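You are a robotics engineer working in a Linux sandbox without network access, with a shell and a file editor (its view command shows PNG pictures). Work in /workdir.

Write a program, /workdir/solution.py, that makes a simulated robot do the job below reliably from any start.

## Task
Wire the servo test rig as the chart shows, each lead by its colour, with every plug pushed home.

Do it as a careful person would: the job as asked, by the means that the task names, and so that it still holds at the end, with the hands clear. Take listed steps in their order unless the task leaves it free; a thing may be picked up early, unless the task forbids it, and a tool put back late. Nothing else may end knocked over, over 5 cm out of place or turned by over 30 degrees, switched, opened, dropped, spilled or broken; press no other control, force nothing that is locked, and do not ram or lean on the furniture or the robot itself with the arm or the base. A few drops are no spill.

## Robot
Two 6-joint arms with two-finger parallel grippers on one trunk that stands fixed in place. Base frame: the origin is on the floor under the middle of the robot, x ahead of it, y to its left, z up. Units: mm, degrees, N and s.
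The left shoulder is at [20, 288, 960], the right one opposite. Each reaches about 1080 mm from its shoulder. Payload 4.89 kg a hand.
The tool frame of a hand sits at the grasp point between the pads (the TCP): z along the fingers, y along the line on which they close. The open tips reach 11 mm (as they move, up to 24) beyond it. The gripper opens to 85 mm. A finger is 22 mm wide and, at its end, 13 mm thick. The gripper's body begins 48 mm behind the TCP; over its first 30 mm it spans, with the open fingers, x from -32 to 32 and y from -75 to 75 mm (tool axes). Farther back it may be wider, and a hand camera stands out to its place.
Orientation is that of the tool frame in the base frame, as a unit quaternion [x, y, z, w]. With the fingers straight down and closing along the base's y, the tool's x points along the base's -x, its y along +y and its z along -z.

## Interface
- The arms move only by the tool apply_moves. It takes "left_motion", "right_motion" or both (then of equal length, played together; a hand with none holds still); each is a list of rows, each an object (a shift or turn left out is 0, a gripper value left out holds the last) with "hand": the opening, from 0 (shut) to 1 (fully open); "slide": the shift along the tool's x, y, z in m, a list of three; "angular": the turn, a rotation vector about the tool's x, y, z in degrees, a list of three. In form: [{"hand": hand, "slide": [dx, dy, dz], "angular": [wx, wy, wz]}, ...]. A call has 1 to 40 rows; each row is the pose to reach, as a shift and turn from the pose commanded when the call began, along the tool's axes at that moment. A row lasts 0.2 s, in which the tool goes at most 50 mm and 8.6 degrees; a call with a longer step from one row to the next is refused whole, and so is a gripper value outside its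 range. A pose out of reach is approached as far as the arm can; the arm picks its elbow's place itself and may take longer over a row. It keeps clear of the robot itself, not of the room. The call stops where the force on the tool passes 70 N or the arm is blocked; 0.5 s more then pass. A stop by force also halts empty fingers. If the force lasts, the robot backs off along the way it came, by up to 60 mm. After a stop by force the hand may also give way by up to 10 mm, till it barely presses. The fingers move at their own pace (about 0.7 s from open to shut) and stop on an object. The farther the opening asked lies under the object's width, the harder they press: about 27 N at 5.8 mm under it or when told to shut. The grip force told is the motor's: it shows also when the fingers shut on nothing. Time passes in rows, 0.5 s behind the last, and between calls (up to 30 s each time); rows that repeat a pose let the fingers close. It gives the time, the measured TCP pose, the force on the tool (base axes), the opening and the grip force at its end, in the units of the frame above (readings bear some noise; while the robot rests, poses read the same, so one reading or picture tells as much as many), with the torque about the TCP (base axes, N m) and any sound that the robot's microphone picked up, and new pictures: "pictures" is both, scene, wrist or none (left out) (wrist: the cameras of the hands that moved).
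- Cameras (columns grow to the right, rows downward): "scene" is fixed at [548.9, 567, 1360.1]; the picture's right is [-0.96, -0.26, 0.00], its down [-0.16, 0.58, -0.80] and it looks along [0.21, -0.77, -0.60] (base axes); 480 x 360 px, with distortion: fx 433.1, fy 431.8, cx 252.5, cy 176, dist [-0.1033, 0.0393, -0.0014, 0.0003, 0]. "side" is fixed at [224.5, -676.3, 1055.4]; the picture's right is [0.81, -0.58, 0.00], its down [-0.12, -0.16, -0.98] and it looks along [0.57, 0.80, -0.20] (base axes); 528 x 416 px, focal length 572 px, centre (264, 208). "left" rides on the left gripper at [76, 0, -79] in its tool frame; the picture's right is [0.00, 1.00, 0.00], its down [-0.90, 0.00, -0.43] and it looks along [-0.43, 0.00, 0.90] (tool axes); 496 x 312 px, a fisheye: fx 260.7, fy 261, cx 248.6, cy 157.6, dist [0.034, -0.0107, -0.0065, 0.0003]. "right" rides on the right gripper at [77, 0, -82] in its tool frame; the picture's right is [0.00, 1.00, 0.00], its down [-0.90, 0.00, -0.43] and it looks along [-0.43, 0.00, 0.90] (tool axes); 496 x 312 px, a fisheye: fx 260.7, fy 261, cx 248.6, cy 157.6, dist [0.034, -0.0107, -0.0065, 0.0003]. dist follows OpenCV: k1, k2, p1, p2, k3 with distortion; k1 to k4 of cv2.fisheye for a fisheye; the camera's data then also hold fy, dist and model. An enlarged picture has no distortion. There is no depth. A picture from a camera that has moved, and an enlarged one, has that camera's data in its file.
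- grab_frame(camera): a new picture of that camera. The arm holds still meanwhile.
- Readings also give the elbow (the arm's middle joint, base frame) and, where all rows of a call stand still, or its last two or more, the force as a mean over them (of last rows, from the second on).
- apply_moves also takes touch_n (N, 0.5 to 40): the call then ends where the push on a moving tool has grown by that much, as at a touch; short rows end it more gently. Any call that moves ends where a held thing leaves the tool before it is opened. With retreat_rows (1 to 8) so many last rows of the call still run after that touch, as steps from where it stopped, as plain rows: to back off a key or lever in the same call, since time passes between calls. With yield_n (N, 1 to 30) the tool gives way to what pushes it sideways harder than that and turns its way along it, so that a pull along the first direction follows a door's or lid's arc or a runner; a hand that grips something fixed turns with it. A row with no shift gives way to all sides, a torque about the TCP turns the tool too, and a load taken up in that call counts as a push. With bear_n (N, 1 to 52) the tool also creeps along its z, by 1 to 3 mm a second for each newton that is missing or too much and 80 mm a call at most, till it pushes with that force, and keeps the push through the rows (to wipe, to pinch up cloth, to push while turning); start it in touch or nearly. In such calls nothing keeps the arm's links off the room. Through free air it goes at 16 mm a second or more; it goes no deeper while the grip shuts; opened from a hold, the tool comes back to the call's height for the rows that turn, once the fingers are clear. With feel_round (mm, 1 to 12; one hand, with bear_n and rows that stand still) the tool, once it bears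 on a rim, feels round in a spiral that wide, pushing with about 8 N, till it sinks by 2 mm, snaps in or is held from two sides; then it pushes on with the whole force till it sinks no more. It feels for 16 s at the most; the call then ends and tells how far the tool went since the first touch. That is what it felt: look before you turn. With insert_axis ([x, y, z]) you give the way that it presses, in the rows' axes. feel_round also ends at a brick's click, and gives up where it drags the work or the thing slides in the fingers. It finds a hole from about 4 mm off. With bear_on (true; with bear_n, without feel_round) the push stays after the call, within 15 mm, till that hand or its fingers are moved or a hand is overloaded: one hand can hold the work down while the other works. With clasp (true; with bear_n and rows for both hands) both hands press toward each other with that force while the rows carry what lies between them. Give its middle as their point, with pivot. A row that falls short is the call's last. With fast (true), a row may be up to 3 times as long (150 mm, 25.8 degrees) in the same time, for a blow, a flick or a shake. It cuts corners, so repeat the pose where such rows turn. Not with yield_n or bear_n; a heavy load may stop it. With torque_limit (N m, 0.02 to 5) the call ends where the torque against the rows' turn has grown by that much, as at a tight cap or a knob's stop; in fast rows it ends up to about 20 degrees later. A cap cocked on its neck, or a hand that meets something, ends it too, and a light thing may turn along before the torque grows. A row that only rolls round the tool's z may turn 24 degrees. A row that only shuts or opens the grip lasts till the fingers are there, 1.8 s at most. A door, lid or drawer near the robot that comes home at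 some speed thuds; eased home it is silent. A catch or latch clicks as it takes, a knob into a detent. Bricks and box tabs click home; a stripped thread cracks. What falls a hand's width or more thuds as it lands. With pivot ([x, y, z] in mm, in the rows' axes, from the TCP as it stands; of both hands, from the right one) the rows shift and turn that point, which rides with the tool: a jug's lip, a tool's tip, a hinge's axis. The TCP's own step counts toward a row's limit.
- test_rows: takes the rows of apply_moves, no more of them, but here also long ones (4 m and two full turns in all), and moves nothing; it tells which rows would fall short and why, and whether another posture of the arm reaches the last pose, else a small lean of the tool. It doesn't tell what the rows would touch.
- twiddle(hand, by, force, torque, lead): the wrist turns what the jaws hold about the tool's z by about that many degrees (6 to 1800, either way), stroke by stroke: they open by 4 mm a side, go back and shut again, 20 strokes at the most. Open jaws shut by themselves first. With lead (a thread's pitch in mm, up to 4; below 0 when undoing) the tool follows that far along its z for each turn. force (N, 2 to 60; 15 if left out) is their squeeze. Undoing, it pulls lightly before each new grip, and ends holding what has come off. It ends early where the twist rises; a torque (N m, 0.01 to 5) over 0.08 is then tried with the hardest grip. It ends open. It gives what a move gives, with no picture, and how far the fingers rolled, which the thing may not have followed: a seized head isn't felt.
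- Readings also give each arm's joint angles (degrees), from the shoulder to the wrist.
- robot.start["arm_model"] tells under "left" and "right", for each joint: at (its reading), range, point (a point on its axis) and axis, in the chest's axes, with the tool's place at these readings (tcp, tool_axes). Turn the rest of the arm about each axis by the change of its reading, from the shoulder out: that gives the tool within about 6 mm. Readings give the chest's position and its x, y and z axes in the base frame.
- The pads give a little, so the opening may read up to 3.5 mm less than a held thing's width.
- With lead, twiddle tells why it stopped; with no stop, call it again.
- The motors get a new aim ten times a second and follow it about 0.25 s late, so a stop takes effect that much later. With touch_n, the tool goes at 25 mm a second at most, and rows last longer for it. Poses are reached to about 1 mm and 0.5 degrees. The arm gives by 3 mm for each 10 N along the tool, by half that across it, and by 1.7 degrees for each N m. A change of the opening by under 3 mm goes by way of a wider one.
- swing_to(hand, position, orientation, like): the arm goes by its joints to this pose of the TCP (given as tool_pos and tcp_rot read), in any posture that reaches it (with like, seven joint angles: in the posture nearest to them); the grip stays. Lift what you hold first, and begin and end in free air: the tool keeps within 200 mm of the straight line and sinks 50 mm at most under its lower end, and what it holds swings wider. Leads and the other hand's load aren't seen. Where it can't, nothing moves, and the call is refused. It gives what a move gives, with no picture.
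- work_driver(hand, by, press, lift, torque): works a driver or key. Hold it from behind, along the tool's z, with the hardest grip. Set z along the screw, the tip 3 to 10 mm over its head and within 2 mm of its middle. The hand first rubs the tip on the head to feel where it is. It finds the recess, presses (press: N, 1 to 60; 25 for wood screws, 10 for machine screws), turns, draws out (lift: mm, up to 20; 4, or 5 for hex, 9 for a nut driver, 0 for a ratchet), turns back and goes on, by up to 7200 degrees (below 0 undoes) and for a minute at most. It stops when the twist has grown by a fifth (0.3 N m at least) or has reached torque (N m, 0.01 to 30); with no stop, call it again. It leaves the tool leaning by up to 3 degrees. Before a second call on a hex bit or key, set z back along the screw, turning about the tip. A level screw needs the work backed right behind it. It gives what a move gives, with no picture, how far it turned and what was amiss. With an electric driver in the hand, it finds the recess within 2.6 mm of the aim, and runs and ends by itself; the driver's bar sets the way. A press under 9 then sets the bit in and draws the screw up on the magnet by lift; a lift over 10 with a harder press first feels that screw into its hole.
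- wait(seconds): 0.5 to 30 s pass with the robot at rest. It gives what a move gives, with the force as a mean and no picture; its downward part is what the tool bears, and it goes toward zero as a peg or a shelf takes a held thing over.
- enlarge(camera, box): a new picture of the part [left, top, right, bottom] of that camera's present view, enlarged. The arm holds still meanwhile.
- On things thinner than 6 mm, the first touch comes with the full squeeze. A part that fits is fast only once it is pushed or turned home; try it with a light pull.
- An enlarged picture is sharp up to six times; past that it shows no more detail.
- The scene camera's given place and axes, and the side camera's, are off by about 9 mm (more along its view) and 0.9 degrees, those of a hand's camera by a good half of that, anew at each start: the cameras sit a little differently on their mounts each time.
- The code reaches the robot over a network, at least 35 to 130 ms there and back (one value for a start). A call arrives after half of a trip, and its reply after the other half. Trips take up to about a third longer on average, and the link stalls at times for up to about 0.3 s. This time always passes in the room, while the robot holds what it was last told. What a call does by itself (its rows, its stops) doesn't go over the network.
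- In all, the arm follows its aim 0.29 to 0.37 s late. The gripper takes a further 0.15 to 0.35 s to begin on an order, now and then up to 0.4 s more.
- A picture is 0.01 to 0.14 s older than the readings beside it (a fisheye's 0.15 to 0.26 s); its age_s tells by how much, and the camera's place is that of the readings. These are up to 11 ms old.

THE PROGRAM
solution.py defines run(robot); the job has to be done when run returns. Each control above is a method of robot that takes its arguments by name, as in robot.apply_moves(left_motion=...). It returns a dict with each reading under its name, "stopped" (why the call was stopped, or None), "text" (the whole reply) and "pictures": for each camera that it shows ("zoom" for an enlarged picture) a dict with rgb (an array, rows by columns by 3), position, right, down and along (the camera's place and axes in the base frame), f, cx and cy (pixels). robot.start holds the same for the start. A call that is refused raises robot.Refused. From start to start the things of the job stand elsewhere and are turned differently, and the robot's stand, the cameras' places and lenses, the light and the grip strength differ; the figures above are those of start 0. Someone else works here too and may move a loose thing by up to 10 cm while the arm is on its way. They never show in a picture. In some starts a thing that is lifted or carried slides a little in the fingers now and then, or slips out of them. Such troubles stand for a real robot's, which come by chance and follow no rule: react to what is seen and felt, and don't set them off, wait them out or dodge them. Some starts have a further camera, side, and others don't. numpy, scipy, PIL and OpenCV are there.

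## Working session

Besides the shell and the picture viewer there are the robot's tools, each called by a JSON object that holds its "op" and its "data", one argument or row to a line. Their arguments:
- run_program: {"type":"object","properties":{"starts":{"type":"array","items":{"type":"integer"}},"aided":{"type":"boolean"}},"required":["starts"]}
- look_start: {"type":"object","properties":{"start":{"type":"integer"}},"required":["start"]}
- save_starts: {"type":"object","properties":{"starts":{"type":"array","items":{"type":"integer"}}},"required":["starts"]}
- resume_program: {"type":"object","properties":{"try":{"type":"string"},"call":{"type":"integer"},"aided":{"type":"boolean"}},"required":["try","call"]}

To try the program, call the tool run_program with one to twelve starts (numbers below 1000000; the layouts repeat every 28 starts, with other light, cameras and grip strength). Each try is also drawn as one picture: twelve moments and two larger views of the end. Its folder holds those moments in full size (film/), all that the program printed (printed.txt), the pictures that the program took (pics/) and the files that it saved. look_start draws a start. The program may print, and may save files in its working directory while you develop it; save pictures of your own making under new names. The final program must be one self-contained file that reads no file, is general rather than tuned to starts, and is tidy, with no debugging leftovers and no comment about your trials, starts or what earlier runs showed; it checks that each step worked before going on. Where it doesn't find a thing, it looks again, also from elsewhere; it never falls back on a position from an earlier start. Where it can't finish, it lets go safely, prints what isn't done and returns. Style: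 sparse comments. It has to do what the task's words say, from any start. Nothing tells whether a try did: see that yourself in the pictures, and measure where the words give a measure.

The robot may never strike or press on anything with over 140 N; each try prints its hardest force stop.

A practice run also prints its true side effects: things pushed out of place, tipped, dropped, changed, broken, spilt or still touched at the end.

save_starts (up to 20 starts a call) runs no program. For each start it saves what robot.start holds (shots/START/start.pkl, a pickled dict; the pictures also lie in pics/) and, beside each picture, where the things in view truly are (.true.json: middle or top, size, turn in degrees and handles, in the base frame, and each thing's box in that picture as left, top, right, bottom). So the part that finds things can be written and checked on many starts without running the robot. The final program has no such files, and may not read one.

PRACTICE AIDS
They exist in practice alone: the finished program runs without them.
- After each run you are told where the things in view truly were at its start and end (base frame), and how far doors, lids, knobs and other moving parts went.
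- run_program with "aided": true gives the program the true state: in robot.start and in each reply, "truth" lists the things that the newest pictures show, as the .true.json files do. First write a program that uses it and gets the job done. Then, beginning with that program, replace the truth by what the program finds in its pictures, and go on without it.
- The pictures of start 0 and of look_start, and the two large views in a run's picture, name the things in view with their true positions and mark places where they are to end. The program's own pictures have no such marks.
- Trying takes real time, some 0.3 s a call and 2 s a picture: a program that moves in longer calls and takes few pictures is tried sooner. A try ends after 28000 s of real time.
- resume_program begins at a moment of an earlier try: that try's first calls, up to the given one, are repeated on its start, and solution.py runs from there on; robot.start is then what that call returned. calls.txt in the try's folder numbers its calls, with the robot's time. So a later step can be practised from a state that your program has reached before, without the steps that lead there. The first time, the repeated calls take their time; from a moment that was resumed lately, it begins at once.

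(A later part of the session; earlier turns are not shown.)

```bash
cd /workdir && ls runs | tail -5 && cat runs/013_start24/out.txt && wc -l src/*.py
```

```text
010_start15
011_start15
012_start15
013_start24
013_start7
RIG [862.2  20.2 772.1] -0.14 [-2.8 -1.6 -3.7  0.4  0.   0.6] [ 0.5 -1.  -8.4 -0.2  0.7  0. ] {0: 'white', 2: 'white', 1: 'red', 3: 'red', 5: 'yellow', 6: 'yellow', 7: 'blue', 8: 'blue'} [38 t=66]
survey [43 t=78] b(-150,-102|-2 s0.96 cr) w(-89,119|5 s0.90) w(-95,187|7 s0.80) b(-153,-171|-2 s0.80 HEM cr) r(-83,77|-6 s0.78) r(-91,9|-6 s0.76) y(-54,-97|27 s0.75) y(-86,-37|28 s0.73)
  examine [50 t=90] left w(-89,118|5 s0.88) -> PAD true[ 0.8 -0.2 -0.3] yaw-0 tilt90
     pick [58 t=104] [-98.  118.5  -2.3] F[-0.3 -0.1  1.1] w15.7  
   pick held [-4.  -0.  23.1] true[ 0.8 -0.4 -0.1] yaw+0 tilt90
   slip [-0.5  0.2  0. ] [ 0.  -1.7 -0. ] fit 1.00 foreign 0.000 true[ 0.5 -0.4 -0.5] yaw+0 tilt91
   [65] ['heard: snap']
     push_home [65 t=118] [-20.   57.5  21.4] F[-11.4   0.7   2.1] w15.7  
   gap PAD 0.25 true[ 0.8 -1.3 -0.1] yaw+0 tilt90
survey [74 t=135] w(-89,183|39 s0.99) b(-150,-102|-2 s0.96 cr) b(-153,-170|-2 s0.82 HEM cr) r(-83,77|-5 s0.79 cr nose) r(-91,9|-6 s0.79 cr) y(-54,-97|28 s0.77) y(-86,-38|26 s0.75)
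  examine [80 t=145] left w(-89,183|38 s0.92) -> JOYSTICK OUT true[-0.2  0.  -0.1] yaw+2 tilt90
     pick [86 t=157] [-96.  179.2  -2.1] F[0.1 0.1 0.7] w16.2  
   pick held [-3.  -0.  23.1] true[-0.5 -0.9 -0.1] yaw+0 tilt90
   slip [-0.6  0.4 -0. ] [-0.  -1.1 -0. ] fit 1.00 foreign 0.000 true[-0.3  0.1 -0.2] yaw-0 tilt89
   [92] ['heard: snap']
     push_home [92 t=169] [-18.2 191.6  22.1] F[-11.    0.2   3.1] w16.2  
   gap JOYSTICK OUT 0.3 true[ 0.4 -0.3 -0.1] yaw+0 tilt90
survey [100 t=184] b(-150,-102|-2 s0.96 cr) b(-153,-171|-2 s0.82 HEM cr) y(-54,-97|27 s0.78) r(-91,9|-6 s0.75) y(-86,-37|28 s0.72) r(-83,77|-7 s0.60 HEM cr)
  examine [105 t=190] right y(-54,-97|27 s0.89) -> ELBOW IN true[ 0.5 -0.4  0.3] yaw+0 tilt90
     pick [113 t=203] [ -62.4 -100.7   -2.6] F[-0.2  0.4 -0.6] w16.0  
   pick held [-4.4 -0.  22.8] true[ 0.4 -1.7 -0.1] yaw-0 tilt90
   slip [-0.7  0.6 -0. ] [-0.1  0.9  0. ] fit 1.00 foreign 0.000 true[ 0.2  0.3 -0.3] yaw+0 tilt90
   [120] ['heard: snap']
     push_home [120 t=216] [ -20.1 -111.1   21.6] F[-9.3 -2.1  2.4] w16.0  
   gap ELBOW IN 0.41 true[ 0.2 -0.3 -0.1] yaw+0 tilt90
survey [128 t=231] b(-150,-102|-2 s0.95 cr) b(-153,-171|-2 s0.88 cr) r(-91,9|-6 s0.72) y(-86,-36|25 s0.70) r(-83,77|-6 s0.62 HEM cr)
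  examine [134 t=241] right y(-86,-37|25 s0.85) -> CH 2 true[ 0.7 -0.9  0.3] yaw-0 tilt90
     pick [142 t=254] [-94.2 -40.7  -2.5] F[-0.1  0.   0.7] w16.0  
   pick held [-3.9 -0.  22.9] true[ 0.5 -1.1 -0.1] yaw-0 tilt90
   slip [-0.2  0.3  0. ] [-0.1  1.6  0. ] fit 1.00 foreign 0.000 true[ 0.2 -0.5  0.5] yaw-0 tilt90
   [147] ['heard: snap']
     push_home [147 t=265] [-19.6 -58.1  21.7] F[-12.5  -1.7   3.4] w16.0  
   gap CH 2 0.34 true[ 1.1 -0.3 -0.1] yaw+0 tilt90
survey [155 t=281] b(-153,-171|-2 s0.89) b(-135,-93|-1 s0.85 cr) r(-91,9|-6 s0.76) r(-83,77|-7 s0.63 HEM cr)
  examine [161 t=289] right b(-153,-170|-2 s0.96) -> WRIST IN true[ 1.  -1.3  0. ] yaw+0 tilt90
     pick [169 t=302] [-161.9 -171.4   -3.2] F[0.1 0.1 0.2] w16.1  
   pick held [-3.9  0.  22.2] true[ 0.8 -0.4 -0.1] yaw-0 tilt90
   slip [ 0.   0.2 -0. ] [-0.   1.8  0. ] fit 1.00 foreign 0.000 true[ 0.8 -0.6 -0.2] yaw+0 tilt90
   [176] ['heard: snap']
     push_home [176 t=318] [ -20.  -201.    21.3] F[-16.   -4.8   4.5] w16.1  
   gap WRIST IN -0.08 true[ 0.4 -0.3 -0.1] yaw+0 tilt90
survey [184 t=333] b(-132,-91|-2 s0.86 cr) r(-91,9|-6 s0.77) r(-83,77|-7 s0.62 HEM cr)
  examine [190 t=342] right b(-133,-92|-1 s0.94 cr) -> ELBOW OUT true[ 0.6 -1.   0. ] yaw-0 tilt90
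     pick [195 t=351] [-140.9  -90.9    4. ] F[-0.8 -1.1  1.2] w22.2 stopped in row 8 (right hand): the force on the tool changed by as muc 
Trying again: the fingers met something beside the blue plug.
survey [202 t=365] b(-126,-84|44 s0.78 cr) r(-91,9|-6 s0.77) r(-83,77|-7 s0.65 HEM cr)
  examine [208 t=374] right b(-126,-85|44 s0.92 cr) -> ELBOW OUT true[ 0.1 -0.3  0.3] yaw-0 tilt90
     pick [216 t=388] [-131.5  -90.     0.7] F[ 0.7 -0.3 -0.2] w16.3  
   pick held [-1.6  0.  25.6] true[ 0.3 -0.4 -0.1] yaw-0 tilt90
   slip [-0.4  0.5 -0. ] [-0.1  1.5  0. ] fit 1.00 foreign 0.000 true[ 0.4  0.1 -0.6] yaw+0 tilt90
   [223] ['heard: snap']
     push_home [223 t=403] [ -18.2 -149.4   24.9] F[-9.7  0.6  3.6] w16.3  
   gap ELBOW OUT 0.42 true[ 0.3 -0.3 -0.1] yaw+0 tilt90
survey [231 t=418] r(-90,9|-6 s0.76) r(-83,77|-7 s0.62 HEM cr)
  examine [236 t=422] left r(-91,9|-6 s0.92) -> POWER true[ 0.4 -1.1 -0. ] yaw+0 tilt90
     pick [244 t=436] [-99.6  10.3  -2.1] F[ 0.  -0.7  0.7] w16.1  
   pick held [-3.1  0.  23.1] true[ 0.7 -0.5 -0.1] yaw+0 tilt90
   slip [0.4 0.8 0. ] [ 0.   0.2 -0.1] fit 0.99 foreign 0.000 true[-0.1  0.7  0.1] yaw+0 tilt90
   [251] ['heard: snap']
     push_home [251 t=448] [-19.1  19.4  21.9] F[-12.4   2.7   1.5] w16.1  
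   gap POWER -0.31 true[ 0.4 -0.3 -0.1] yaw+0 tilt90
survey [259 t=464] r(-70,85|17 s0.79 HEM cr)
  examine [265 t=471] left r(-70,86|18 s0.89 HEM cr) -> SUPPLY OUT true[-0.6 -0.2  0. ] yaw-0 tilt90
   plan_tow pinch [-148.2   60.1  -24.1] 23 end [-231.    24.6  -24.1] 22
     tow [271 t=485] [-146.8   60.1   -5.5] F[-0.2 -0.2  0.5] w3.0  
   tow True
survey [282 t=509] r(-152,57|46 s0.85)
  examine [288 t=517] left r(-152,58|47 s0.93 nose) -> SUPPLY OUT true[-0.8 -0.9 -0. ] yaw+1 tilt90
     pick [296 t=531] [-158.4   52.9   -2. ] F[ 0.9 -0.7  0.6] w16.1  
   pick held [-3.3 -0.  23.2] true[-0.7 -2.  -0.1] yaw-0 tilt90
   slip [-0.1  0.4  0. ] [-0.   0.8 -0. ] fit 1.00 foreign 0.000 true[-0.4 -0.5 -0.5] yaw+0 tilt91
   [302] ['heard: snap']
     push_home [302 t=547] [-18.9 122.4  22. ] F[-11.1  -1.3   2.4] w16.1  
   gap SUPPLY OUT 0.22 true[ 0.1 -0.3 -0.1] yaw+0 tilt90
   gap JOYSTICK OUT 0.63 true[ 0.4 -0.3 -0.1] yaw+0 tilt90
   gap SUPPLY OUT 0.48 true[ 0.1 -0.3 -0.1] yaw+0 tilt90
   gap PAD -0.05 true[ 0.8 -1.3 -0.1] yaw+0 tilt90
   gap POWER -0.17 true[ 0.4 -0.3 -0.1] yaw+0 tilt90
   gap CH 2 0.2 true[ 1.1 -0.3 -0.1] yaw+0 tilt90
   gap ELBOW IN 0.38 true[ 0.2 -0.3 -0.1] yaw+0 tilt90
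   gap ELBOW OUT 0.14 true[ 0.3 -0.3 -0.1] yaw+0 tilt90
   gap WRIST IN -0.25 true[ 0.4 -0.3 -0.1] yaw+0 tilt90
END [324 t=585] [0, 1, 2, 3, 5, 6, 7, 8]
  262 src/10_core.py
  162 src/20_rig.py
   40 src/30_chart.py
  172 src/40_plugs.py
   90 src/50_tangle.py
  363 src/60_job.py
   15 src/70_run.py
 1104 total
```

```bash
cd /workdir && cat src/10_core.py src/20_rig.py
```

```text
"""Wires the servo test rig as its chart shows. Lengths in mm, angles in degrees."""
from collections import Counter
from functools import cache, cached_property

import cv2
import numpy as np
from numpy.lib.stride_tricks import sliding_window_view
from scipy.ndimage import gaussian_filter1d
from scipy.optimize import least_squares
from scipy.spatial.transform import Rotation

X, Y, Z = AXES = np.eye(3)

# The rig's sockets from left to right: name, offset from the hub's middle, shape,
# and the face's brightness between the hole (0) and its rim (1).
SOCKETS = [
    ("JOYSTICK OUT", 192, "flat", 0.55), ("SUPPLY OUT", 123, "round", 0.9),
    ("PAD", 58, "flat", 0.1), ("POWER", 20, "round", 0.1),
    ("CH 1", -20, "square", 0.1), ("CH 2", -58, "square", 0.1),
    ("ELBOW IN", -111, "square", 0.05), ("ELBOW OUT", -149, "square", 0.05),
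    ("WRIST IN", -201, "square", 0.05), ("WRIST OUT", -239, "square", 0.05),
]
HOLES = {"flat": (13.0, 5.5), "round": (6.5, 6.5), "square": (13.2, 9.2)}
SOCKET_HEIGHT = 30.0
HUB_WIDTH = 158.0
BOARD_LIP = 5.0
BENCH_DEPTH, BENCH_LEFT, BENCH_RIGHT = 267.0, 245.0, -325.0

SHAPES = {"white": "flat", "red": "round", "yellow": "square", "blue": "square"}
NOSES = {"flat": 9.0, "round": 10.0, "square": 13.0}
BODY = np.array([23.0, 16.0, 12.0])
FRONT = BODY[0] / 2
CABLE_LENGTH = 270.0
ROUNDING = 1.0
EDGE_BIAS = 0.13

FULL_OPENING = 85.0
FINGER_REACH = 24.0
FINGER_WIDTH = 22.0
FINGER_THICKNESS = 13.0
LEAN = 12.0

MOST_ROUNDS = 45
SURVEY_SHIFTS = [(0, 0, 0), (-45, 0, 30), (0, 50, -10), (0, -50, -10)]


class Trouble(Exception):
    pass


def turn(axis, degrees):
    return Rotation.from_rotvec(np.asarray(axis) * degrees, degrees=True).as_matrix()


def rotvec(matrix):
    return Rotation.from_matrix(matrix).as_rotvec(degrees=True)


def heading(direction):
    return np.degrees(np.arctan2(direction[1], direction[0]))


def wrap(degrees):
    return (degrees + 180) % 360 - 180


def unit(v):
    return v / (np.linalg.norm(v, axis=-1, keepdims=True) + 1e-9)


def stance(yaw=0.0, lean=LEAN, roll=0.0):
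    """Tool axes with the fingers down, leaning towards the heading `yaw`."""
    return turn(Z, yaw) @ turn(X, roll) @ turn(Y, 180 - lean)


class Pose:
    def __init__(self, p, R):
        self.p, self.R = np.asarray(p, float), np.asarray(R, float)

    def __call__(self, points):
        return np.asarray(points) @ self.R.T + self.p

    def __matmul__(self, other):
        return Pose(self(other.p), self.R @ other.R)

    def inverse(self):
        return Pose(-self.R.T @ self.p, self.R.T)

    def shifted(self, by):
        return Pose(self.p + by, self.R)

    def nudged(self, six):
        return self @ Pose(six[:3], turn(six[3:6], 1))

    @property
    def yaw(self):
        return heading(self.R[:, 0])


def camera_pose(picture):
    axes = np.column_stack([picture["right"], picture["down"], picture["along"]])
    return Pose(picture["position"], Rotation.from_matrix(axes).as_matrix())


def tints(rgb):
    """How much each pixel has of each lead's colour; a lead stands out by about 1."""
    logs = np.log(np.float32(rgb) + 6)
    warm, cool = logs[..., 0] - logs[..., 1], logs[..., 2] - logs[..., 1]
    grey = (abs(warm) < 0.2) & (abs(cool) < 0.15)
    if grey.any():
        warm, cool = warm - np.median(warm[grey]), cool - np.median(cool[grey])
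    glare = np.clip((np.float32(rgb[..., :2].min(axis=-1)) - 225) / 25, 0, 1)
    return {"white": logs.min(axis=-1) / 0.35, "red": np.tanh(warm / 1.3) / 0.75,
            "yellow": np.tanh(-cool / 1.3) * (1.25 + 0.6 * glare), "blue": cool / 0.6}


class View:
    """A hand camera's picture with the camera's pose."""

    def __init__(self, picture, pose):
        self.picture, self.pose = picture, pose
        self.rgb = picture["rgb"]

    def project(self, points):
        c = self.picture
        q = (np.asarray(points) - self.pose.p) @ self.pose.R
        if c.get("model") == "fisheye":
            r = np.hypot(q[..., 0], q[..., 1]) + 1e-9
            t = np.arctan2(r, q[..., 2])
            scale = t * np.polyval([*c["dist"][::-1], 1.0], t * t) / r
        else:
            scale = 1 / np.maximum(q[..., 2], 1e-3)
        return q[..., :2] * scale[..., None] * (c["f"], c.get("fy", c["f"])) + (c["cx"], c["cy"])

    def ray(self, pixel):
        c = self.picture
        q = (np.asarray(pixel, float) - (c["cx"], c["cy"])) / (c["f"], c.get("fy", c["f"]))
        if c.get("model") == "fisheye":
            r = t = np.linalg.norm(q) + 1e-9
            for _ in range(5):
                t = r / np.polyval([*c["dist"][::-1], 1.0], t * t)
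            q = q / r * np.tan(t)
        return unit(self.pose.R @ np.append(q, 1.0))

    def inside(self, pixels, margin=0):
        h, w = self.rgb.shape[:2]
        return np.all((pixels >= margin) & (pixels <= np.array([w, h]) - 1 - margin), axis=-1)

    @cached_property
    def tints(self):
        return tints(cv2.GaussianBlur(self.rgb, (0, 0), 0.3 + self.picture["f"] / 1500))

    def sample(self, points, colour=None):
        """The picture, or its tint of one colour, at a grid of points in space."""
        uv = self.project(points).astype(np.float32)
        image = np.float32(self.tints[colour] if colour else self.rgb)
        return cv2.remap(image, uv[..., 0], uv[..., 1], cv2.INTER_LINEAR, borderMode=cv2.BORDER_REPLICATE)


def grid(centre, across, down, half_width, half_height, per_mm):
    u = np.arange(-round(half_width * per_mm), round(half_width * per_mm) + 1) / per_mm
    v = np.arange(-round(half_height * per_mm), round(half_height * per_mm) + 1) / per_mm
    return centre + u[None, :, None] * across + v[:, None, None] * down


class Hand:
    def __init__(self, robot, side):
        self.robot, self.side = robot, side
        self.sign = 1 if side == "left" else -1
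        self.read(robot.start)
        self.lens = robot.start["pictures"][side]
        self.stated_mounts = [self.pose.inverse() @ camera_pose(self.lens)]
        self.mount_error = np.zeros(6)

    def read(self, reply):
        rotation = Rotation.from_quat(reply[self.side + "_tcp_rot"]).as_matrix()
        self.pose = Pose(reply[self.side + "_tool_pos"], rotation)
        self.force = np.array(reply[self.side + "_wrist_force"])
        self.width = reply[self.side + "_gripper_width"]
        return reply

    @property
    def mount(self):
        """The camera's pose in the tool frame."""
        p = np.mean([m.p for m in self.stated_mounts], axis=0)
        R = Rotation.from_matrix([m.R for m in self.stated_mounts]).mean().as_matrix()
        return Pose(p, R).nudged(self.mount_error)

    def rows(self, path, step):
        rows, back, last = [], self.pose.inverse(), Pose(np.zeros(3), np.eye(3))
        for target in path:
            goal = back @ target
            spin = rotvec(last.R.T @ goal.R)
            n = int(max(np.linalg.norm(goal.p - last.p) / step, np.linalg.norm(spin) / 7)) + 1
            for k in range(1, n + 1):
                rows.append({"slide": list((last.p + (goal.p - last.p) * k / n) / 1000),
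                             "angular": list(rotvec(last.R @ turn(spin, k / n)))})
            last = goal
        return rows

    def move(self, *path, step=40.0, opening=None, rest=0, **options):
        """Goes through the poses of `path`; no pose means standing still."""
        while True:
            rows = self.rows(path or [self.pose], step)
            rows += rows[-1:] * rest
            if len(rows) <= 40 or step >= 45:
                break
            step = min(step * 1.25, 45)
        if opening is not None:
            rows = [dict(row, hand=opening / FULL_OPENING) for row in rows]
        return self.read(self.robot.apply_moves(**{self.side + "_motion": rows}, **options))

    def go(self, *path, **options):
        """A move through free air."""
        reply = self.move(*path, **options)
        if not reply["stopped"] and np.linalg.norm(self.pose.p - path[-1].p) > 4:
            reply = self.move(path[-1], **options)
        if reply["stopped"] or np.linalg.norm(self.pose.p - path[-1].p) > 6:
            raise Trouble(f"the {self.side} hand did not arrive ({reply['stopped']})")

    def reaches(self, *path):
        rows = [self.rows([pose], 4000)[-1] for pose in path]
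        return not any("fall short" in key for key in self.robot.test_rows(**{self.side + "_motion": rows}))

    def rise(self, height):
        """The pose straight above the present one, at `height` or higher."""
        return self.pose.shifted(Z * max(0, height - self.pose.p[2]))

    def settle(self, target, within=0.5):
        for _ in range(3):
            if (np.linalg.norm(self.pose.p - target.p) < within
                    and np.linalg.norm(rotvec(self.pose.R.T @ target.R)) < 0.6):
                break
            self.go(target, touch_n=12)

    def park(self):
        home = Pose([480, 380 * self.sign, 1020], stance())
        if np.linalg.norm(self.pose.p - home.p) > 20:
            self.go(self.rise(920), home)

    def aimed(self, target, distance, axes):
        """The tool pose that has `target` in the middle of the picture."""
        camera = Pose(np.zeros(3), axes) @ self.mount
        return Pose(target - distance * camera.R[:, 2] - camera.p, axes)

    def snapshot(self):
        picture = self.robot.grab_frame(camera=self.side)["pictures"][self.side]
        return View(picture, camera_pose(picture).nudged(self.mount_error))

    def look(self, points, margin=0.0):
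        """An enlarged picture of the place round `points`."""
        points = np.atleast_2d(points)
        points = (points[:, None] + margin * np.vstack([np.eye(3), -np.eye(3)])).reshape(-1, 3)
        uv = View(self.lens, self.pose @ self.mount).project(points)
        size = np.array(self.lens["rgb"].shape[1::-1])
        low = np.clip(uv.min(axis=0), 0, size - 41)
        high = np.clip(uv.max(axis=0), low + 40, size - 1)
        reply = self.robot.enlarge(camera=self.side, box=[int(v) for v in (*low, *high)])
        picture = reply["pictures"]["zoom"]
        self.stated_mounts.append(self.pose.inverse() @ camera_pose(picture))
        return View(picture, camera_pose(picture).nudged(self.mount_error))


# ---------------------------------------------------------------- the rig

def teal(rgb):
    hsv = cv2.cvtColor(cv2.GaussianBlur(rgb, (0, 0), 1), cv2.COLOR_RGB2HSV)
    mask = cv2.inRange(hsv, (78, 90, 35), (99, 255, 255))
    return cv2.morphologyEx(mask, cv2.MORPH_CLOSE, np.ones((5, 5), np.uint8))


def hub_pixel(view):
    count, _, stats, middles = cv2.connectedComponentsWithStats(teal(view.rgb))
    big = [i for i in range(1, count) if stats[i, cv2.CC_STAT_AREA] > 500]
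    if not big:
        return None
    largest = max(stats[i, cv2.CC_STAT_AREA] for i in big)
    # The chart shows a teal hub too, but higher up, which is lower in the picture.
    return min((middles[i] for i in big if stats[i, cv2.CC_STAT_AREA] > 0.4 * largest),
               key=lambda middle: middle[1])


def nearest_point(rays):
    across = [np.eye(3) - np.outer(d, d) for _, d in rays]
    return np.linalg.solve(sum(across), sum(a @ p for a, (p, _) in zip(across, rays)))


def socket_match(image, index, per_mm):
    _, _, shape, face = SOCKETS[index]
    w, h = HOLES[shape]
    x, y, _ = np.moveaxis(grid(np.zeros(3), X, Y, w / 2 + 2.5, h / 2 + 2.5, per_mm), -1, 0)
    edge = np.hypot(x, y) - w / 2 if shape == "round" else np.maximum(abs(x) - w / 2, abs(y) - h / 2)
    template = np.clip(edge * per_mm + 0.5, 0, 1) - (1 - face) * np.clip((edge - 0.8) * per_mm + 0.5, 0, 1)
    template = cv2.GaussianBlur(template.astype(np.float32), (0, 0), 1.2)
    grey = image[..., 0] if 2 <= index <= 5 else image.mean(axis=2)
    top, left = template.shape[0] // 2, template.shape[1] // 2
    score = cv2.matchTemplate(np.ascontiguousarray(grey) + 1, template, cv2.TM_CCOEFF_NORMED)
    return np.pad(np.nan_to_num(score), ((top, top), (left, left)))


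def peak(score):
    """Highest value of a map and its place, to a part of a pixel."""
    v, u = np.unravel_index(np.argmax(score[1:-1, 1:-1]), np.subtract(score.shape, 2))
    patch = score[v:v + 3, u:u + 3]
    fine = [np.clip((a - c) / (2 * (a + c - 2 * b) - 1e-9), -1, 1) for a, b, c in (patch[1], patch[:, 1])]
    return patch[1, 1], np.array([u + 1, v + 1]) + fine


class Rig:
    """The rig's frame: origin amid the hub's sockets, x into the faces, y to the left."""

    def __init__(self, pose):
        self.pose = pose
        self.sightings = []

    @property
    def bench(self):
        return self.pose.p[2] - SOCKET_HEIGHT

    def socket(self, index):
        return Pose(self.pose([0, SOCKETS[index][1], 0]), self.pose.R)

    def clear_of(self, points):
        """Whether points lie in front of the rig's board."""
        return self.pose.inverse()(points)[..., 0].max() < -BOARD_LIP - 2

    def on_bench(self, point, margin):
        x, y, _ = self.pose.inverse()(point)
        return x > -BENCH_DEPTH + margin and BENCH_RIGHT + margin < y < BENCH_LEFT - margin

    def easy(self, plug, margin=0):
        """Whether a plug lies so that the hand can take it and turn it to a socket."""
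        yaw, x = abs(wrap(plug.yaw - self.pose.yaw)), self.pose.inverse()(plug.p)[0]
        return yaw < (100 if x < -65 else 55) - margin and self.clear_of(patch(plug, -15, 8 + margin, 26))

    def row_shift(self, view, reach):
        """The shift that best lays the row of sockets on the picture."""
        per_mm, best = 3, (-1, np.zeros(3))
        ahead, left, _ = self.pose.R.T
        shown = [i for i in range(len(SOCKETS)) if view.inside(view.project(self.socket(i).p), -60)]
        sight = unit(np.mean([self.socket(i).p for i in shown or [3]], axis=0) - view.pose.p)
        for depth in np.arange(-reach, reach + 1, 6):
            total = 0
            for i in shown:
                points = grid(self.socket(i).p + depth * sight, -left, -Z, reach + 12, reach + 10, per_mm)
                score = socket_match(view.sample(points), i, per_mm)
                total = total + np.maximum(cv2.dilate(score, np.ones((3, 3))), 0) ** 3
            if shown and total.max() > best[0]:
                v, u = np.unravel_index(np.argmax(total), total.shape)
                best = total.max(), points[v, u] - self.socket(shown[-1]).p
        return best[1]

    def sight(self, hand, view, reach):
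        """Notes where the picture shows sockets; returns how many it shows."""
        shift, per_mm, found = self.row_shift(view, reach), 8, []
        for i in range(len(SOCKETS)):
            points = grid(self.socket(i).p + shift, -self.pose.R[:, 1], -Z, 12, 10, per_mm)
            if not view.inside(view.project(points[20:-20, 20:-20]), 1).all():
                continue
            score, (u, v) = peak(socket_match(view.sample(points), i, per_mm))
            if score > 0.65:
                place = points[0, 0] - (u * self.pose.R[:, 1] + v * Z) / per_mm
                found.append((hand, view.picture, i, view.project(place)))
        if len(found) >= 2:
            self.sightings += found
        return len(found)

    def adjust(self, hands):
        """Fits the rig's pose and the cameras' mounts to all sightings; returns the misfits."""
        stated = [camera_pose(picture) for _, picture, _, _ in self.sightings]

        def unpack(x):
            return Pose(x[:3], turn(Z, x[3])), dict(zip(hands, x[4:].reshape(-1, 6)))

        def misfit(x):
            pose, errors = unpack(x)
            pixels = [(View(picture, camera.nudged(errors[hand])).project(pose([0, SOCKETS[i][1], 0])) - uv)
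                      * 1000 / picture["f"]
                      for (hand, picture, i, uv), camera in zip(self.sightings, stated)]
            mounts = x[4:] / np.tile([5, 5, 10, 0.5, 0.5, 0.5], len(hands))
            return np.concatenate([np.ravel(pixels), mounts, [x[3] / 5]])

        start = np.concatenate([self.pose.p, [self.pose.yaw], *[hand.mount_error for hand in hands]])
        fit = least_squares(misfit, start, loss="soft_l1", f_scale=1.5)
        self.pose, errors = unpack(fit.x)
        for hand in hands:
            hand.mount_error = errors[hand]
        return np.linalg.norm(fit.fun[:2 * len(stated)].reshape(-1, 2), axis=1)


def find_rig(hands):
    for ahead, aside, lean in ((640, 170, 15), (560, 280, 25), (600, 120, 0)):
        rays = []
        for hand in hands:
            hand.go(Pose([ahead, aside * hand.sign, 1040], stance(0, lean)), opening=FULL_OPENING, rest=1)
        for hand in hands:
            view = hand.snapshot()
            pixel = hub_pixel(view)
            if pixel is not None:
                rays.append((view.pose.p, view.ray(pixel)))
        if len(rays) == 2:
            hub = nearest_point(rays)
            if all(np.linalg.norm(np.cross(hub - p, d)) < 20 for p, d in rays):
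                return Rig(Pose(hub - (25, 0, 12), np.eye(3)))
    raise Trouble("the rig was not found")


def calibrate(rig, hand, hands):
    """Looks at the sockets from many sides, which places both the rig and the camera."""
    middle = 60 if hand.side == "left" else -110
    looks = [(-middle / 2, 290, 0, 25, 0), (0, 220, -30, 30, 0), (70, 220, 30, 15, 0), (60, 215, 0, 48, 0),
             (0, 215, 0, 28, 22), (50, 215, 0, 28, -22), (0, 175, 0, 25, 0)]
    good = 0
    for aside, distance, yaw, lean, roll in looks:
        target = rig.pose([0, middle + (aside if not good else aside * hand.sign), 0])
        pose = hand.aimed(target, distance, stance(rig.pose.yaw + yaw * hand.sign, lean, roll * hand.sign))
        hand.go(pose.shifted(Z * max(0, rig.bench + 95 - pose.p[2])), opening=FULL_OPENING, rest=2)
        view = hand.look([target + side * 0.36 * distance * rig.pose.R[:, 1] for side in (-1, 1)], 15)
        if rig.sight(hand, view, 12 if good else 42) >= 2:
            good += 1
            misfits = rig.adjust(hands)
    if good < 4 or np.median(misfits) > 3:
        raise Trouble(f"the {hand.side} camera could not place the sockets")
```

```bash
cd /workdir && cat src/30_chart.py src/40_plugs.py src/50_tangle.py
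```

```text
# ---------------------------------------------------------------- the chart

def chart_wiring(view, rig):
    """The sockets that the chart's line of each colour joins; None if the picture is unclear."""
    left, down = rig.pose.R[:, 1], rig.pose.R @ turn(Y, -60) @ -X
    points = grid(rig.pose([185, -15, 103]), -left, down, 260, 110, 2)
    sheet = view.sample(points)
    count, labels, stats, _ = cv2.connectedComponentsWithStats(teal(np.uint8(sheet)))
    if count < 2:
        return None
    hub = np.argwhere(labels == 1 + np.argmax(stats[1:, cv2.CC_STAT_AREA]))[:, ::-1]
    corners = cv2.boxPoints(cv2.minAreaRect(np.float32(hub)))
    start, end = sorted(sorted(corners, key=lambda corner: corner[1])[2:], key=lambda corner: corner[0])
    across = (end - start) / HUB_WIDTH
    below = np.array([-across[1], across[0]])
    wiring, colours = {}, tints(sheet)
    for index, (_, offset, _, _) in enumerate(SOCKETS):
        # The drawing is to scale: look at the paper just below each socket.
        x, y = np.meshgrid(np.arange(-12, 12, 0.5) - offset, np.arange(5, 16, 0.5))
        uv = np.float32((start + end) / 2 + x[..., None] * across + y[..., None] * below)
        strips = {colour: np.median(cv2.remap(np.float32(tint), uv, None, cv2.INTER_LINEAR), axis=0)
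                  for colour, tint in colours.items()}
        dark = np.ptp(strips.pop("white")) > 0.6
        colour = max(strips, key=lambda name: strips[name].max())
        if strips[colour].max() > 0.45 or dark:
            wiring.setdefault(colour if strips[colour].max() > 0.45 else "white", []).append(index)
    fitting = all([SOCKETS[i][2] for i in wiring.get(colour, [])] == [shape] * 2 for colour, shape in SHAPES.items())
    return wiring if fitting else None


def read_chart(rig, hand):
    for distance, yaw, lean in ((430, 0, 42), (470, 0, 35), (400, -8, 48), (500, 8, 45)):
        pose = hand.aimed(rig.pose([185, -15, 125]), distance, stance(rig.pose.yaw + yaw, lean))
        hand.go(hand.pose.shifted(Z * 40 - X * 40), pose, opening=FULL_OPENING, rest=2)
        wiring = chart_wiring(hand.look(rig.pose(grid(np.array([185, -15, 103]), Y, Z, 220, 80, 0.05)).reshape(-1, 3)), rig)
        if wiring:
            return wiring
    raise Trouble("the chart could not be read")


# ---------------------------------------------------------------- plugs in pictures
# A plug's frame: origin amid its body, x towards the nose, z up when it lies flat.

def tail_radius(x):
    return np.interp(x, [-23, -22.5, -FRONT], [2.0, 2.75, 3.75])


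def on_plug(points, margin=0.0, nose=0.0):
    """Whether points in a plug's frame lie in its body, its nose or the start of its cable."""
    x, y, z = np.moveaxis(points, -1, 0)
    body = np.linalg.norm(np.maximum(abs(points) - BODY / 2 + ROUNDING, 0), axis=-1) < ROUNDING + margin
    tail = (x < 0) & (x > -34) & (np.hypot(y, z) < tail_radius(x) + margin)
    return body | tail | (x > 0) & (x < FRONT + nose + margin) & (abs(y) < 6 + margin) & (abs(z) < 4 + margin)


def outline(eye):
    """Points on a plug's silhouette and their outward normals; all in the plug's frame."""
    core, points, normals = BODY / 2 - ROUNDING, [], []
    for along in range(3):
        i, j = (along + 1) % 3, (along + 2) % 3
        for a, b in ((1, 1), (1, -1), (-1, 1), (-1, -1)):
            corner = a * core[i] * AXES[i] + b * core[j] * AXES[j]
            if (a * (eye - corner)[i] > 0) != (b * (eye - corner)[j] > 0):
                normal = unit(np.cross(AXES[along], eye - corner))
                normal *= np.sign(normal @ corner)
                for t in np.arange(-core[along], core[along] + 0.1):
                    points.append(corner + ROUNDING * normal + t * AXES[along])
                    normals.append(normal)
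    for normal in np.outer((1, -1), unit(np.cross(X, eye))):
        for x in np.arange(-21.5, -FRONT):
            points.append(x * X + tail_radius(x) * normal)
            normals.append(normal)
    points, normals = np.array(points), np.array(normals)
    rays = (points + 0.8 * normals)[:, None] + np.arange(-30, 30)[:, None] * unit(eye - points)[:, None]
    free = ~on_plug(rays).any(axis=1)
    return points[free], normals[free]


def edges(view, colour, pose, reach, flanks):
    """Silhouette points, where the picture has its edges near them, the normals and the edges' strength."""
    points, normals = outline(pose.inverse()(view.pose.p))
    keep = flanks | (abs(points[:, 1]) < 7.2)
    points, normals = points[keep], normals[keep]
    offsets = np.arange(-reach - 2, reach + 2.01, 0.1)
    profiles = view.sample(pose(points[:, None] + offsets[:, None] * normals[:, None]), colour)
    blur = max(0.25, 0.7 * np.linalg.norm(view.pose.p - pose.p) / view.picture["f"])
    fall = -gaussian_filter1d(profiles, blur / 0.1, axis=1, order=1) * 25 * blur
    best = np.argmax(np.tanh(fall) * np.exp(-0.5 * (offsets / reach) ** 2) * (abs(offsets) <= reach), axis=1)
    each = np.arange(len(best))
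    for _ in range(5):
        near = np.clip(best[:, None] + [-1, 0, 1], 0, len(offsets) - 1)
        best = near[each, np.take_along_axis(fall, near, 1).argmax(axis=1)]
    seen = pose(points + (offsets[best, None] + EDGE_BIAS) * normals)
    return points, seen, normals @ pose.R.T, np.clip(fall[each, best] / 0.35, 0, 1)


def fit_plug(views, colour, guess, spread, reaches=(4, 2.5, 1.5, 1), flanks=True):
    """Lays a plug's silhouette on the pictures, letting it stray from `guess` by about `spread`.

    Returns its pose and the share of the silhouette that the pictures bear out."""
    change = np.zeros(6)
    for reach in reaches:
        found = [edges(view, colour, guess.nudged(change), reach, flanks) for view in views]
        points, seen, normals, strength = (np.concatenate(part) for part in zip(*found))

        def gaps(six):
            return np.sum((guess.nudged(six)(points) - seen) * normals, axis=1)

        def misfit(six):
            scaled = gaps(six) / (0.25 * reach)
            return np.concatenate([0.6 * strength * np.sign(scaled) * np.sqrt(np.log1p(scaled ** 2)), six / spread])

        change = least_squares(misfit, change, x_scale=spread, max_nfev=15).x
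    return guess.nudged(change), np.mean(strength * (abs(gaps(change)) < 0.6))


def disc(diameter):
    return cv2.getStructuringElement(cv2.MORPH_ELLIPSE, (diameter, diameter))


def grown(mask, by):
    return cv2.dilate(np.uint8(mask), disc(2 * by + 1)) > 0


def filtered(image, kernel):
    return cv2.filter2D(np.float32(image), -1, np.float32(kernel), borderType=cv2.BORDER_REPLICATE)


@cache
def plug_templates():
    """For every tenth degree of heading: the weights of a body with its tail, and of a ring round them."""
    cores, rings = [], []
    for yaw in range(0, 360, 10):
        local = grid(np.zeros(3), Y, X, 32, 32, 1).reshape(-1, 3) @ turn(Z, yaw)
        body = on_plug(local) & (local[:, 0] > -FRONT)
        tail = on_plug(local) & (local[:, 0] < -16)
        ring = on_plug(local, 7) & ~on_plug(local, 3.5) & (local[:, 0] > -30)
        cores.append(0.8 * body / body.sum() + 0.2 * tail / tail.sum())
        rings.append(ring / ring.sum())
    return np.float32(cores).T, np.float32(rings).T


class Plan:
    """A picture laid out on the level plane through `centre`, one cell to the mm."""

    def __init__(self, view, centre, half_length, half_width):
        self.view = view
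        self.points = grid(centre, Y, X, half_width, half_length, 1)
        self.seen = view.inside(view.project(self.points), 1)
        self.shares = {colour: np.clip((view.sample(self.points, colour) - low) / 0.25, 0, 1) * self.seen
                       for colour, low in (("red", 0.35), ("yellow", 0.42), ("blue", 0.48))}
        self.cables = {colour: share > 0.6 for colour, share in self.shares.items()}
        plain = ~grown(sum(self.shares.values()) > 0.3, 1) & self.seen
        light = view.sample(self.points, "white")
        around = cv2.blur(light * plain, (25, 25)) / (cv2.blur(np.float32(plain), (25, 25)) + 1e-3)
        light = np.where(plain, light, around)
        ground = cv2.morphologyEx(cv2.morphologyEx(light, cv2.MORPH_CLOSE, disc(3)), cv2.MORPH_OPEN, disc(23))
        self.shares["white"] = np.clip((light - ground - 0.15) / 0.35, 0, 1) * plain
        self.cables["white"] = (self.ridges(light) > 0.22) & (self.shares["white"] > 0.3)

    @staticmethod
    def ridges(light):
        """By how much a streak as wide as a cable is brighter than both its sides."""
        heights = []
        for yaw in range(0, 180, 15):
            x, y, _ = np.moveaxis(grid(np.zeros(3), Y, X, 10, 10, 1) @ turn(Z, yaw), -1, 0)
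            bands = [np.exp(-(y - side) ** 2 / 1.5) * (abs(x) < 6) for side in (0, -4.5, 4.5)]
            middle, one, other = (filtered(light, band / band.sum()) for band in bands)
            heights.append(middle - np.maximum(one, other))
        return np.max(heights, axis=0)

    def at(self, image, points):
        """The values of a map at points in space; nothing outside it."""
        cell = np.round(np.asarray(points) - self.points[0, 0])[..., :2].astype(int)
        inside = np.all((cell >= 0) & (cell < image.shape), axis=-1)
        return image[cell[..., 0] * inside, cell[..., 1] * inside] * inside

    def silhouette(self, pose, margin, nose=0.0):
        """The cells on which a plug at `pose` appears."""
        mask = np.zeros(self.seen.shape, bool)
        rays = self.points - self.view.pose.p
        rays /= rays[..., 2:]
        middles = self.points + rays * (pose.p[2] - self.points[..., 2:])
        near = np.linalg.norm(middles - pose.p, axis=-1) < 45
        for height in np.linspace(-6, 6, 5):
            mask[near] |= on_plug(pose.inverse()(middles[near] + height * rays[near]), margin, nose)
        return mask

    def plugs(self, colour, most):
        """The poses that look most like a plug's, with their scores; a cable may lie across."""
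        share, found = self.shares[colour].copy(), []
        others = np.any([mask for name, mask in self.cables.items() if name != colour], axis=0)
        thick = grown(cv2.morphologyEx(np.uint8(others), cv2.MORPH_OPEN, disc(9)), 2)
        hidden = grown(others, 1) & ~thick
        cores, rings = plug_templates()
        for _ in range(most):
            likely = filtered(share, disc(17) / disc(17).sum())[::2, ::2]
            cells = 2 * np.column_stack(np.unravel_index(np.argsort(-likely, axis=None), likely.shape))
            v, u = cells[:min(1200, np.count_nonzero(likely > 0.3))].T
            if not len(v):
                break
            own, shown = (sliding_window_view(np.pad(np.float32(image), 32), (65, 65))[v, u].reshape(len(v), -1)
                          for image in (share, np.maximum(share, 0.55 * hidden)))
            scores = shown @ cores - 0.9 * own @ rings
            i, k = np.unravel_index(np.argmax(scores), scores.shape)
            if scores[i, k] < 0.4:
                break
            found.append((scores[i, k], Pose(self.points[v[i], u[i]], turn(Z, 10 * k))))
            share[self.silhouette(found[-1][1], 1.5)] = 0
        return found


# ---------------------------------------------------------------- room round a loose plug

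def patch(pose, back, ahead, aside):
    """Points on a rectangle in the frame of `pose`."""
    middle = np.array([(back + ahead) / 2, 0, 0])
    return pose(grid(middle, Y, X, aside, (ahead - back) / 2, 0.5).reshape(-1, 3))


def level(pose):
    return Pose(pose.p, turn(Z, pose.yaw))


class Plug:
    """A loose plug and what lies round it on `plan`."""

    def __init__(self, colour, pose, plan, score):
        self.colour, self.pose, self.plan, self.score = colour, pose, plan, score
        self.nose = NOSES[SHAPES[colour]]
        self.socket = None

    def weigh_room(self, plugs):
        plan, pose = self.plan, level(self.pose)
        own = plan.silhouette(self.pose, 2.5, self.nose)
        self.bodies = np.zeros_like(own)
        for other in plugs:
            if np.linalg.norm((other.pose.p - pose.p)[:2]) > 9:
                self.bodies |= plan.silhouette(other.pose, 0, other.nose) & ~own
        self.clutter = self.bodies.copy()
        for colour, mask in plan.cables.items():
            self.clutter |= mask & ~own if colour in (self.colour, "white") else mask
        if self.colour != "white":
            self.clutter |= plan.silhouette(self.pose, -1.5) & (plan.shares[self.colour] < 0.3) & (
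                np.linalg.norm(plan.points - pose.p, axis=-1) < 12)
        self.hemmed = (plan.at(self.clutter, patch(pose, -16, 10, 11)).sum() > 2
                       or plan.at(self.bodies, patch(pose, -16, 9, 26)).any())
        self.crowded = plan.at(self.clutter, patch(pose, -20, 12, 30)).sum() > 2
        self.nose_caught = plan.at(self.clutter, patch(pose, 10, FRONT + self.nose + 3, 11)).sum() > 2

    def cable(self):
        """Poses along the cable from the plug on, 4 mm apart, x towards the plug."""
        plan, share = self.plan, self.plan.shares[self.colour] * self.plan.cables[self.colour]
        poses, unseen = [level(self.pose).nudged([-22, 0, 0, 0, 0, 0])], 0
        while len(poses) < 32 and unseen < 6:
            def likeness(bend):
                ahead = poses[-1].nudged([0, 0, 0, 0, 0, bend])(grid(-9 * X, Y, X, 1, 7, 1))
                return plan.at(share, ahead).mean() - abs(bend) / 300
            step = poses[-1].nudged([0, 0, 0, 0, 0, max(range(-20, 21, 2), key=likeness) * 0.6])
            weights = plan.at(share, step(grid(-4 * X, Y, X, 4, 1, 1))).sum(axis=0)
            aside = weights @ np.arange(-4, 5) / (weights.sum() + 1)
            unseen = 0 if weights.sum() > 4 else unseen + 1
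            poses.append(step.nudged([-4, aside, 0, 0, 0, 0]))
        return poses[:len(poses) - unseen]


def towed(plug, start, end):
    """The poses that a plug goes through as its cable is drawn from `start` to `end`."""
    length, poses = np.linalg.norm((plug.p - start)[:2]), [plug]
    for point in np.linspace(start, end, 7)[1:]:
        tow = unit((poses[-1].p - point) * (1, 1, 0))
        poses.append(Pose(point + length * tow, turn(Z, heading(tow))))
    return poses


def plan_tow(plug, rig):
    """Where to pinch a plug's cable and where to draw it, so that the plug comes to lie free."""
    plan, cable, options = plug.plan, plug.cable(), []
    line = np.array([pose.p for pose in cable])
    clutter = plug.clutter & (np.linalg.norm(plan.points[..., None, :2] - line[:, :2], axis=-1).min(axis=-1) > 5)
    clutter |= np.any([mask for name, mask in plan.cables.items() if name not in (plug.colour, "white")], axis=0)
    for count, pinch in list(enumerate(cable))[1:-2:2]:
        if plan.at(clutter, patch(pinch, -14, 14, 22)).sum() > 1 or not rig.clear_of(patch(pinch, -12, 12, 22)):
            continue
        for bearing in range(-100, 101, 20):
            way = turn(Z, pinch.yaw + bearing) @ -X
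            for distance in (20, 35, 50, 70, 90):
                end = pinch.p + distance * way
                path = towed(level(plug.pose), pinch.p, end)
                fingers = patch(Pose(end, path[-1].R), -12, 12, 22)
                if not (rig.clear_of(fingers) and rig.on_bench(end, 5) and rig.on_bench(path[-1].p, 30)):
                    continue
                swept = np.concatenate([patch(pose, -12, 12, 8) for pose in path[1:]])
                cost = (0.6 * plan.at(clutter, patch(path[-1], -22, 26, 16)).sum()
                        + 0.1 * plan.at(clutter, patch(path[-1], -22, 14, 32)).sum()
                        + 0.3 * plan.at(clutter, fingers).sum() + 0.04 * plan.at(clutter, swept).sum()
                        + 0.5 * plan.at(plug.bodies, swept).sum() + 30 * (not rig.easy(path[-1], 10))
                        + distance / 20 + count / 4 + abs(bearing) / 40 + abs(path[-1].yaw) / 20)
                options.append((cost, pinch, Pose(end, path[-1].R)))
    return min(options, key=lambda option: option[0])[1:] if options else None
```

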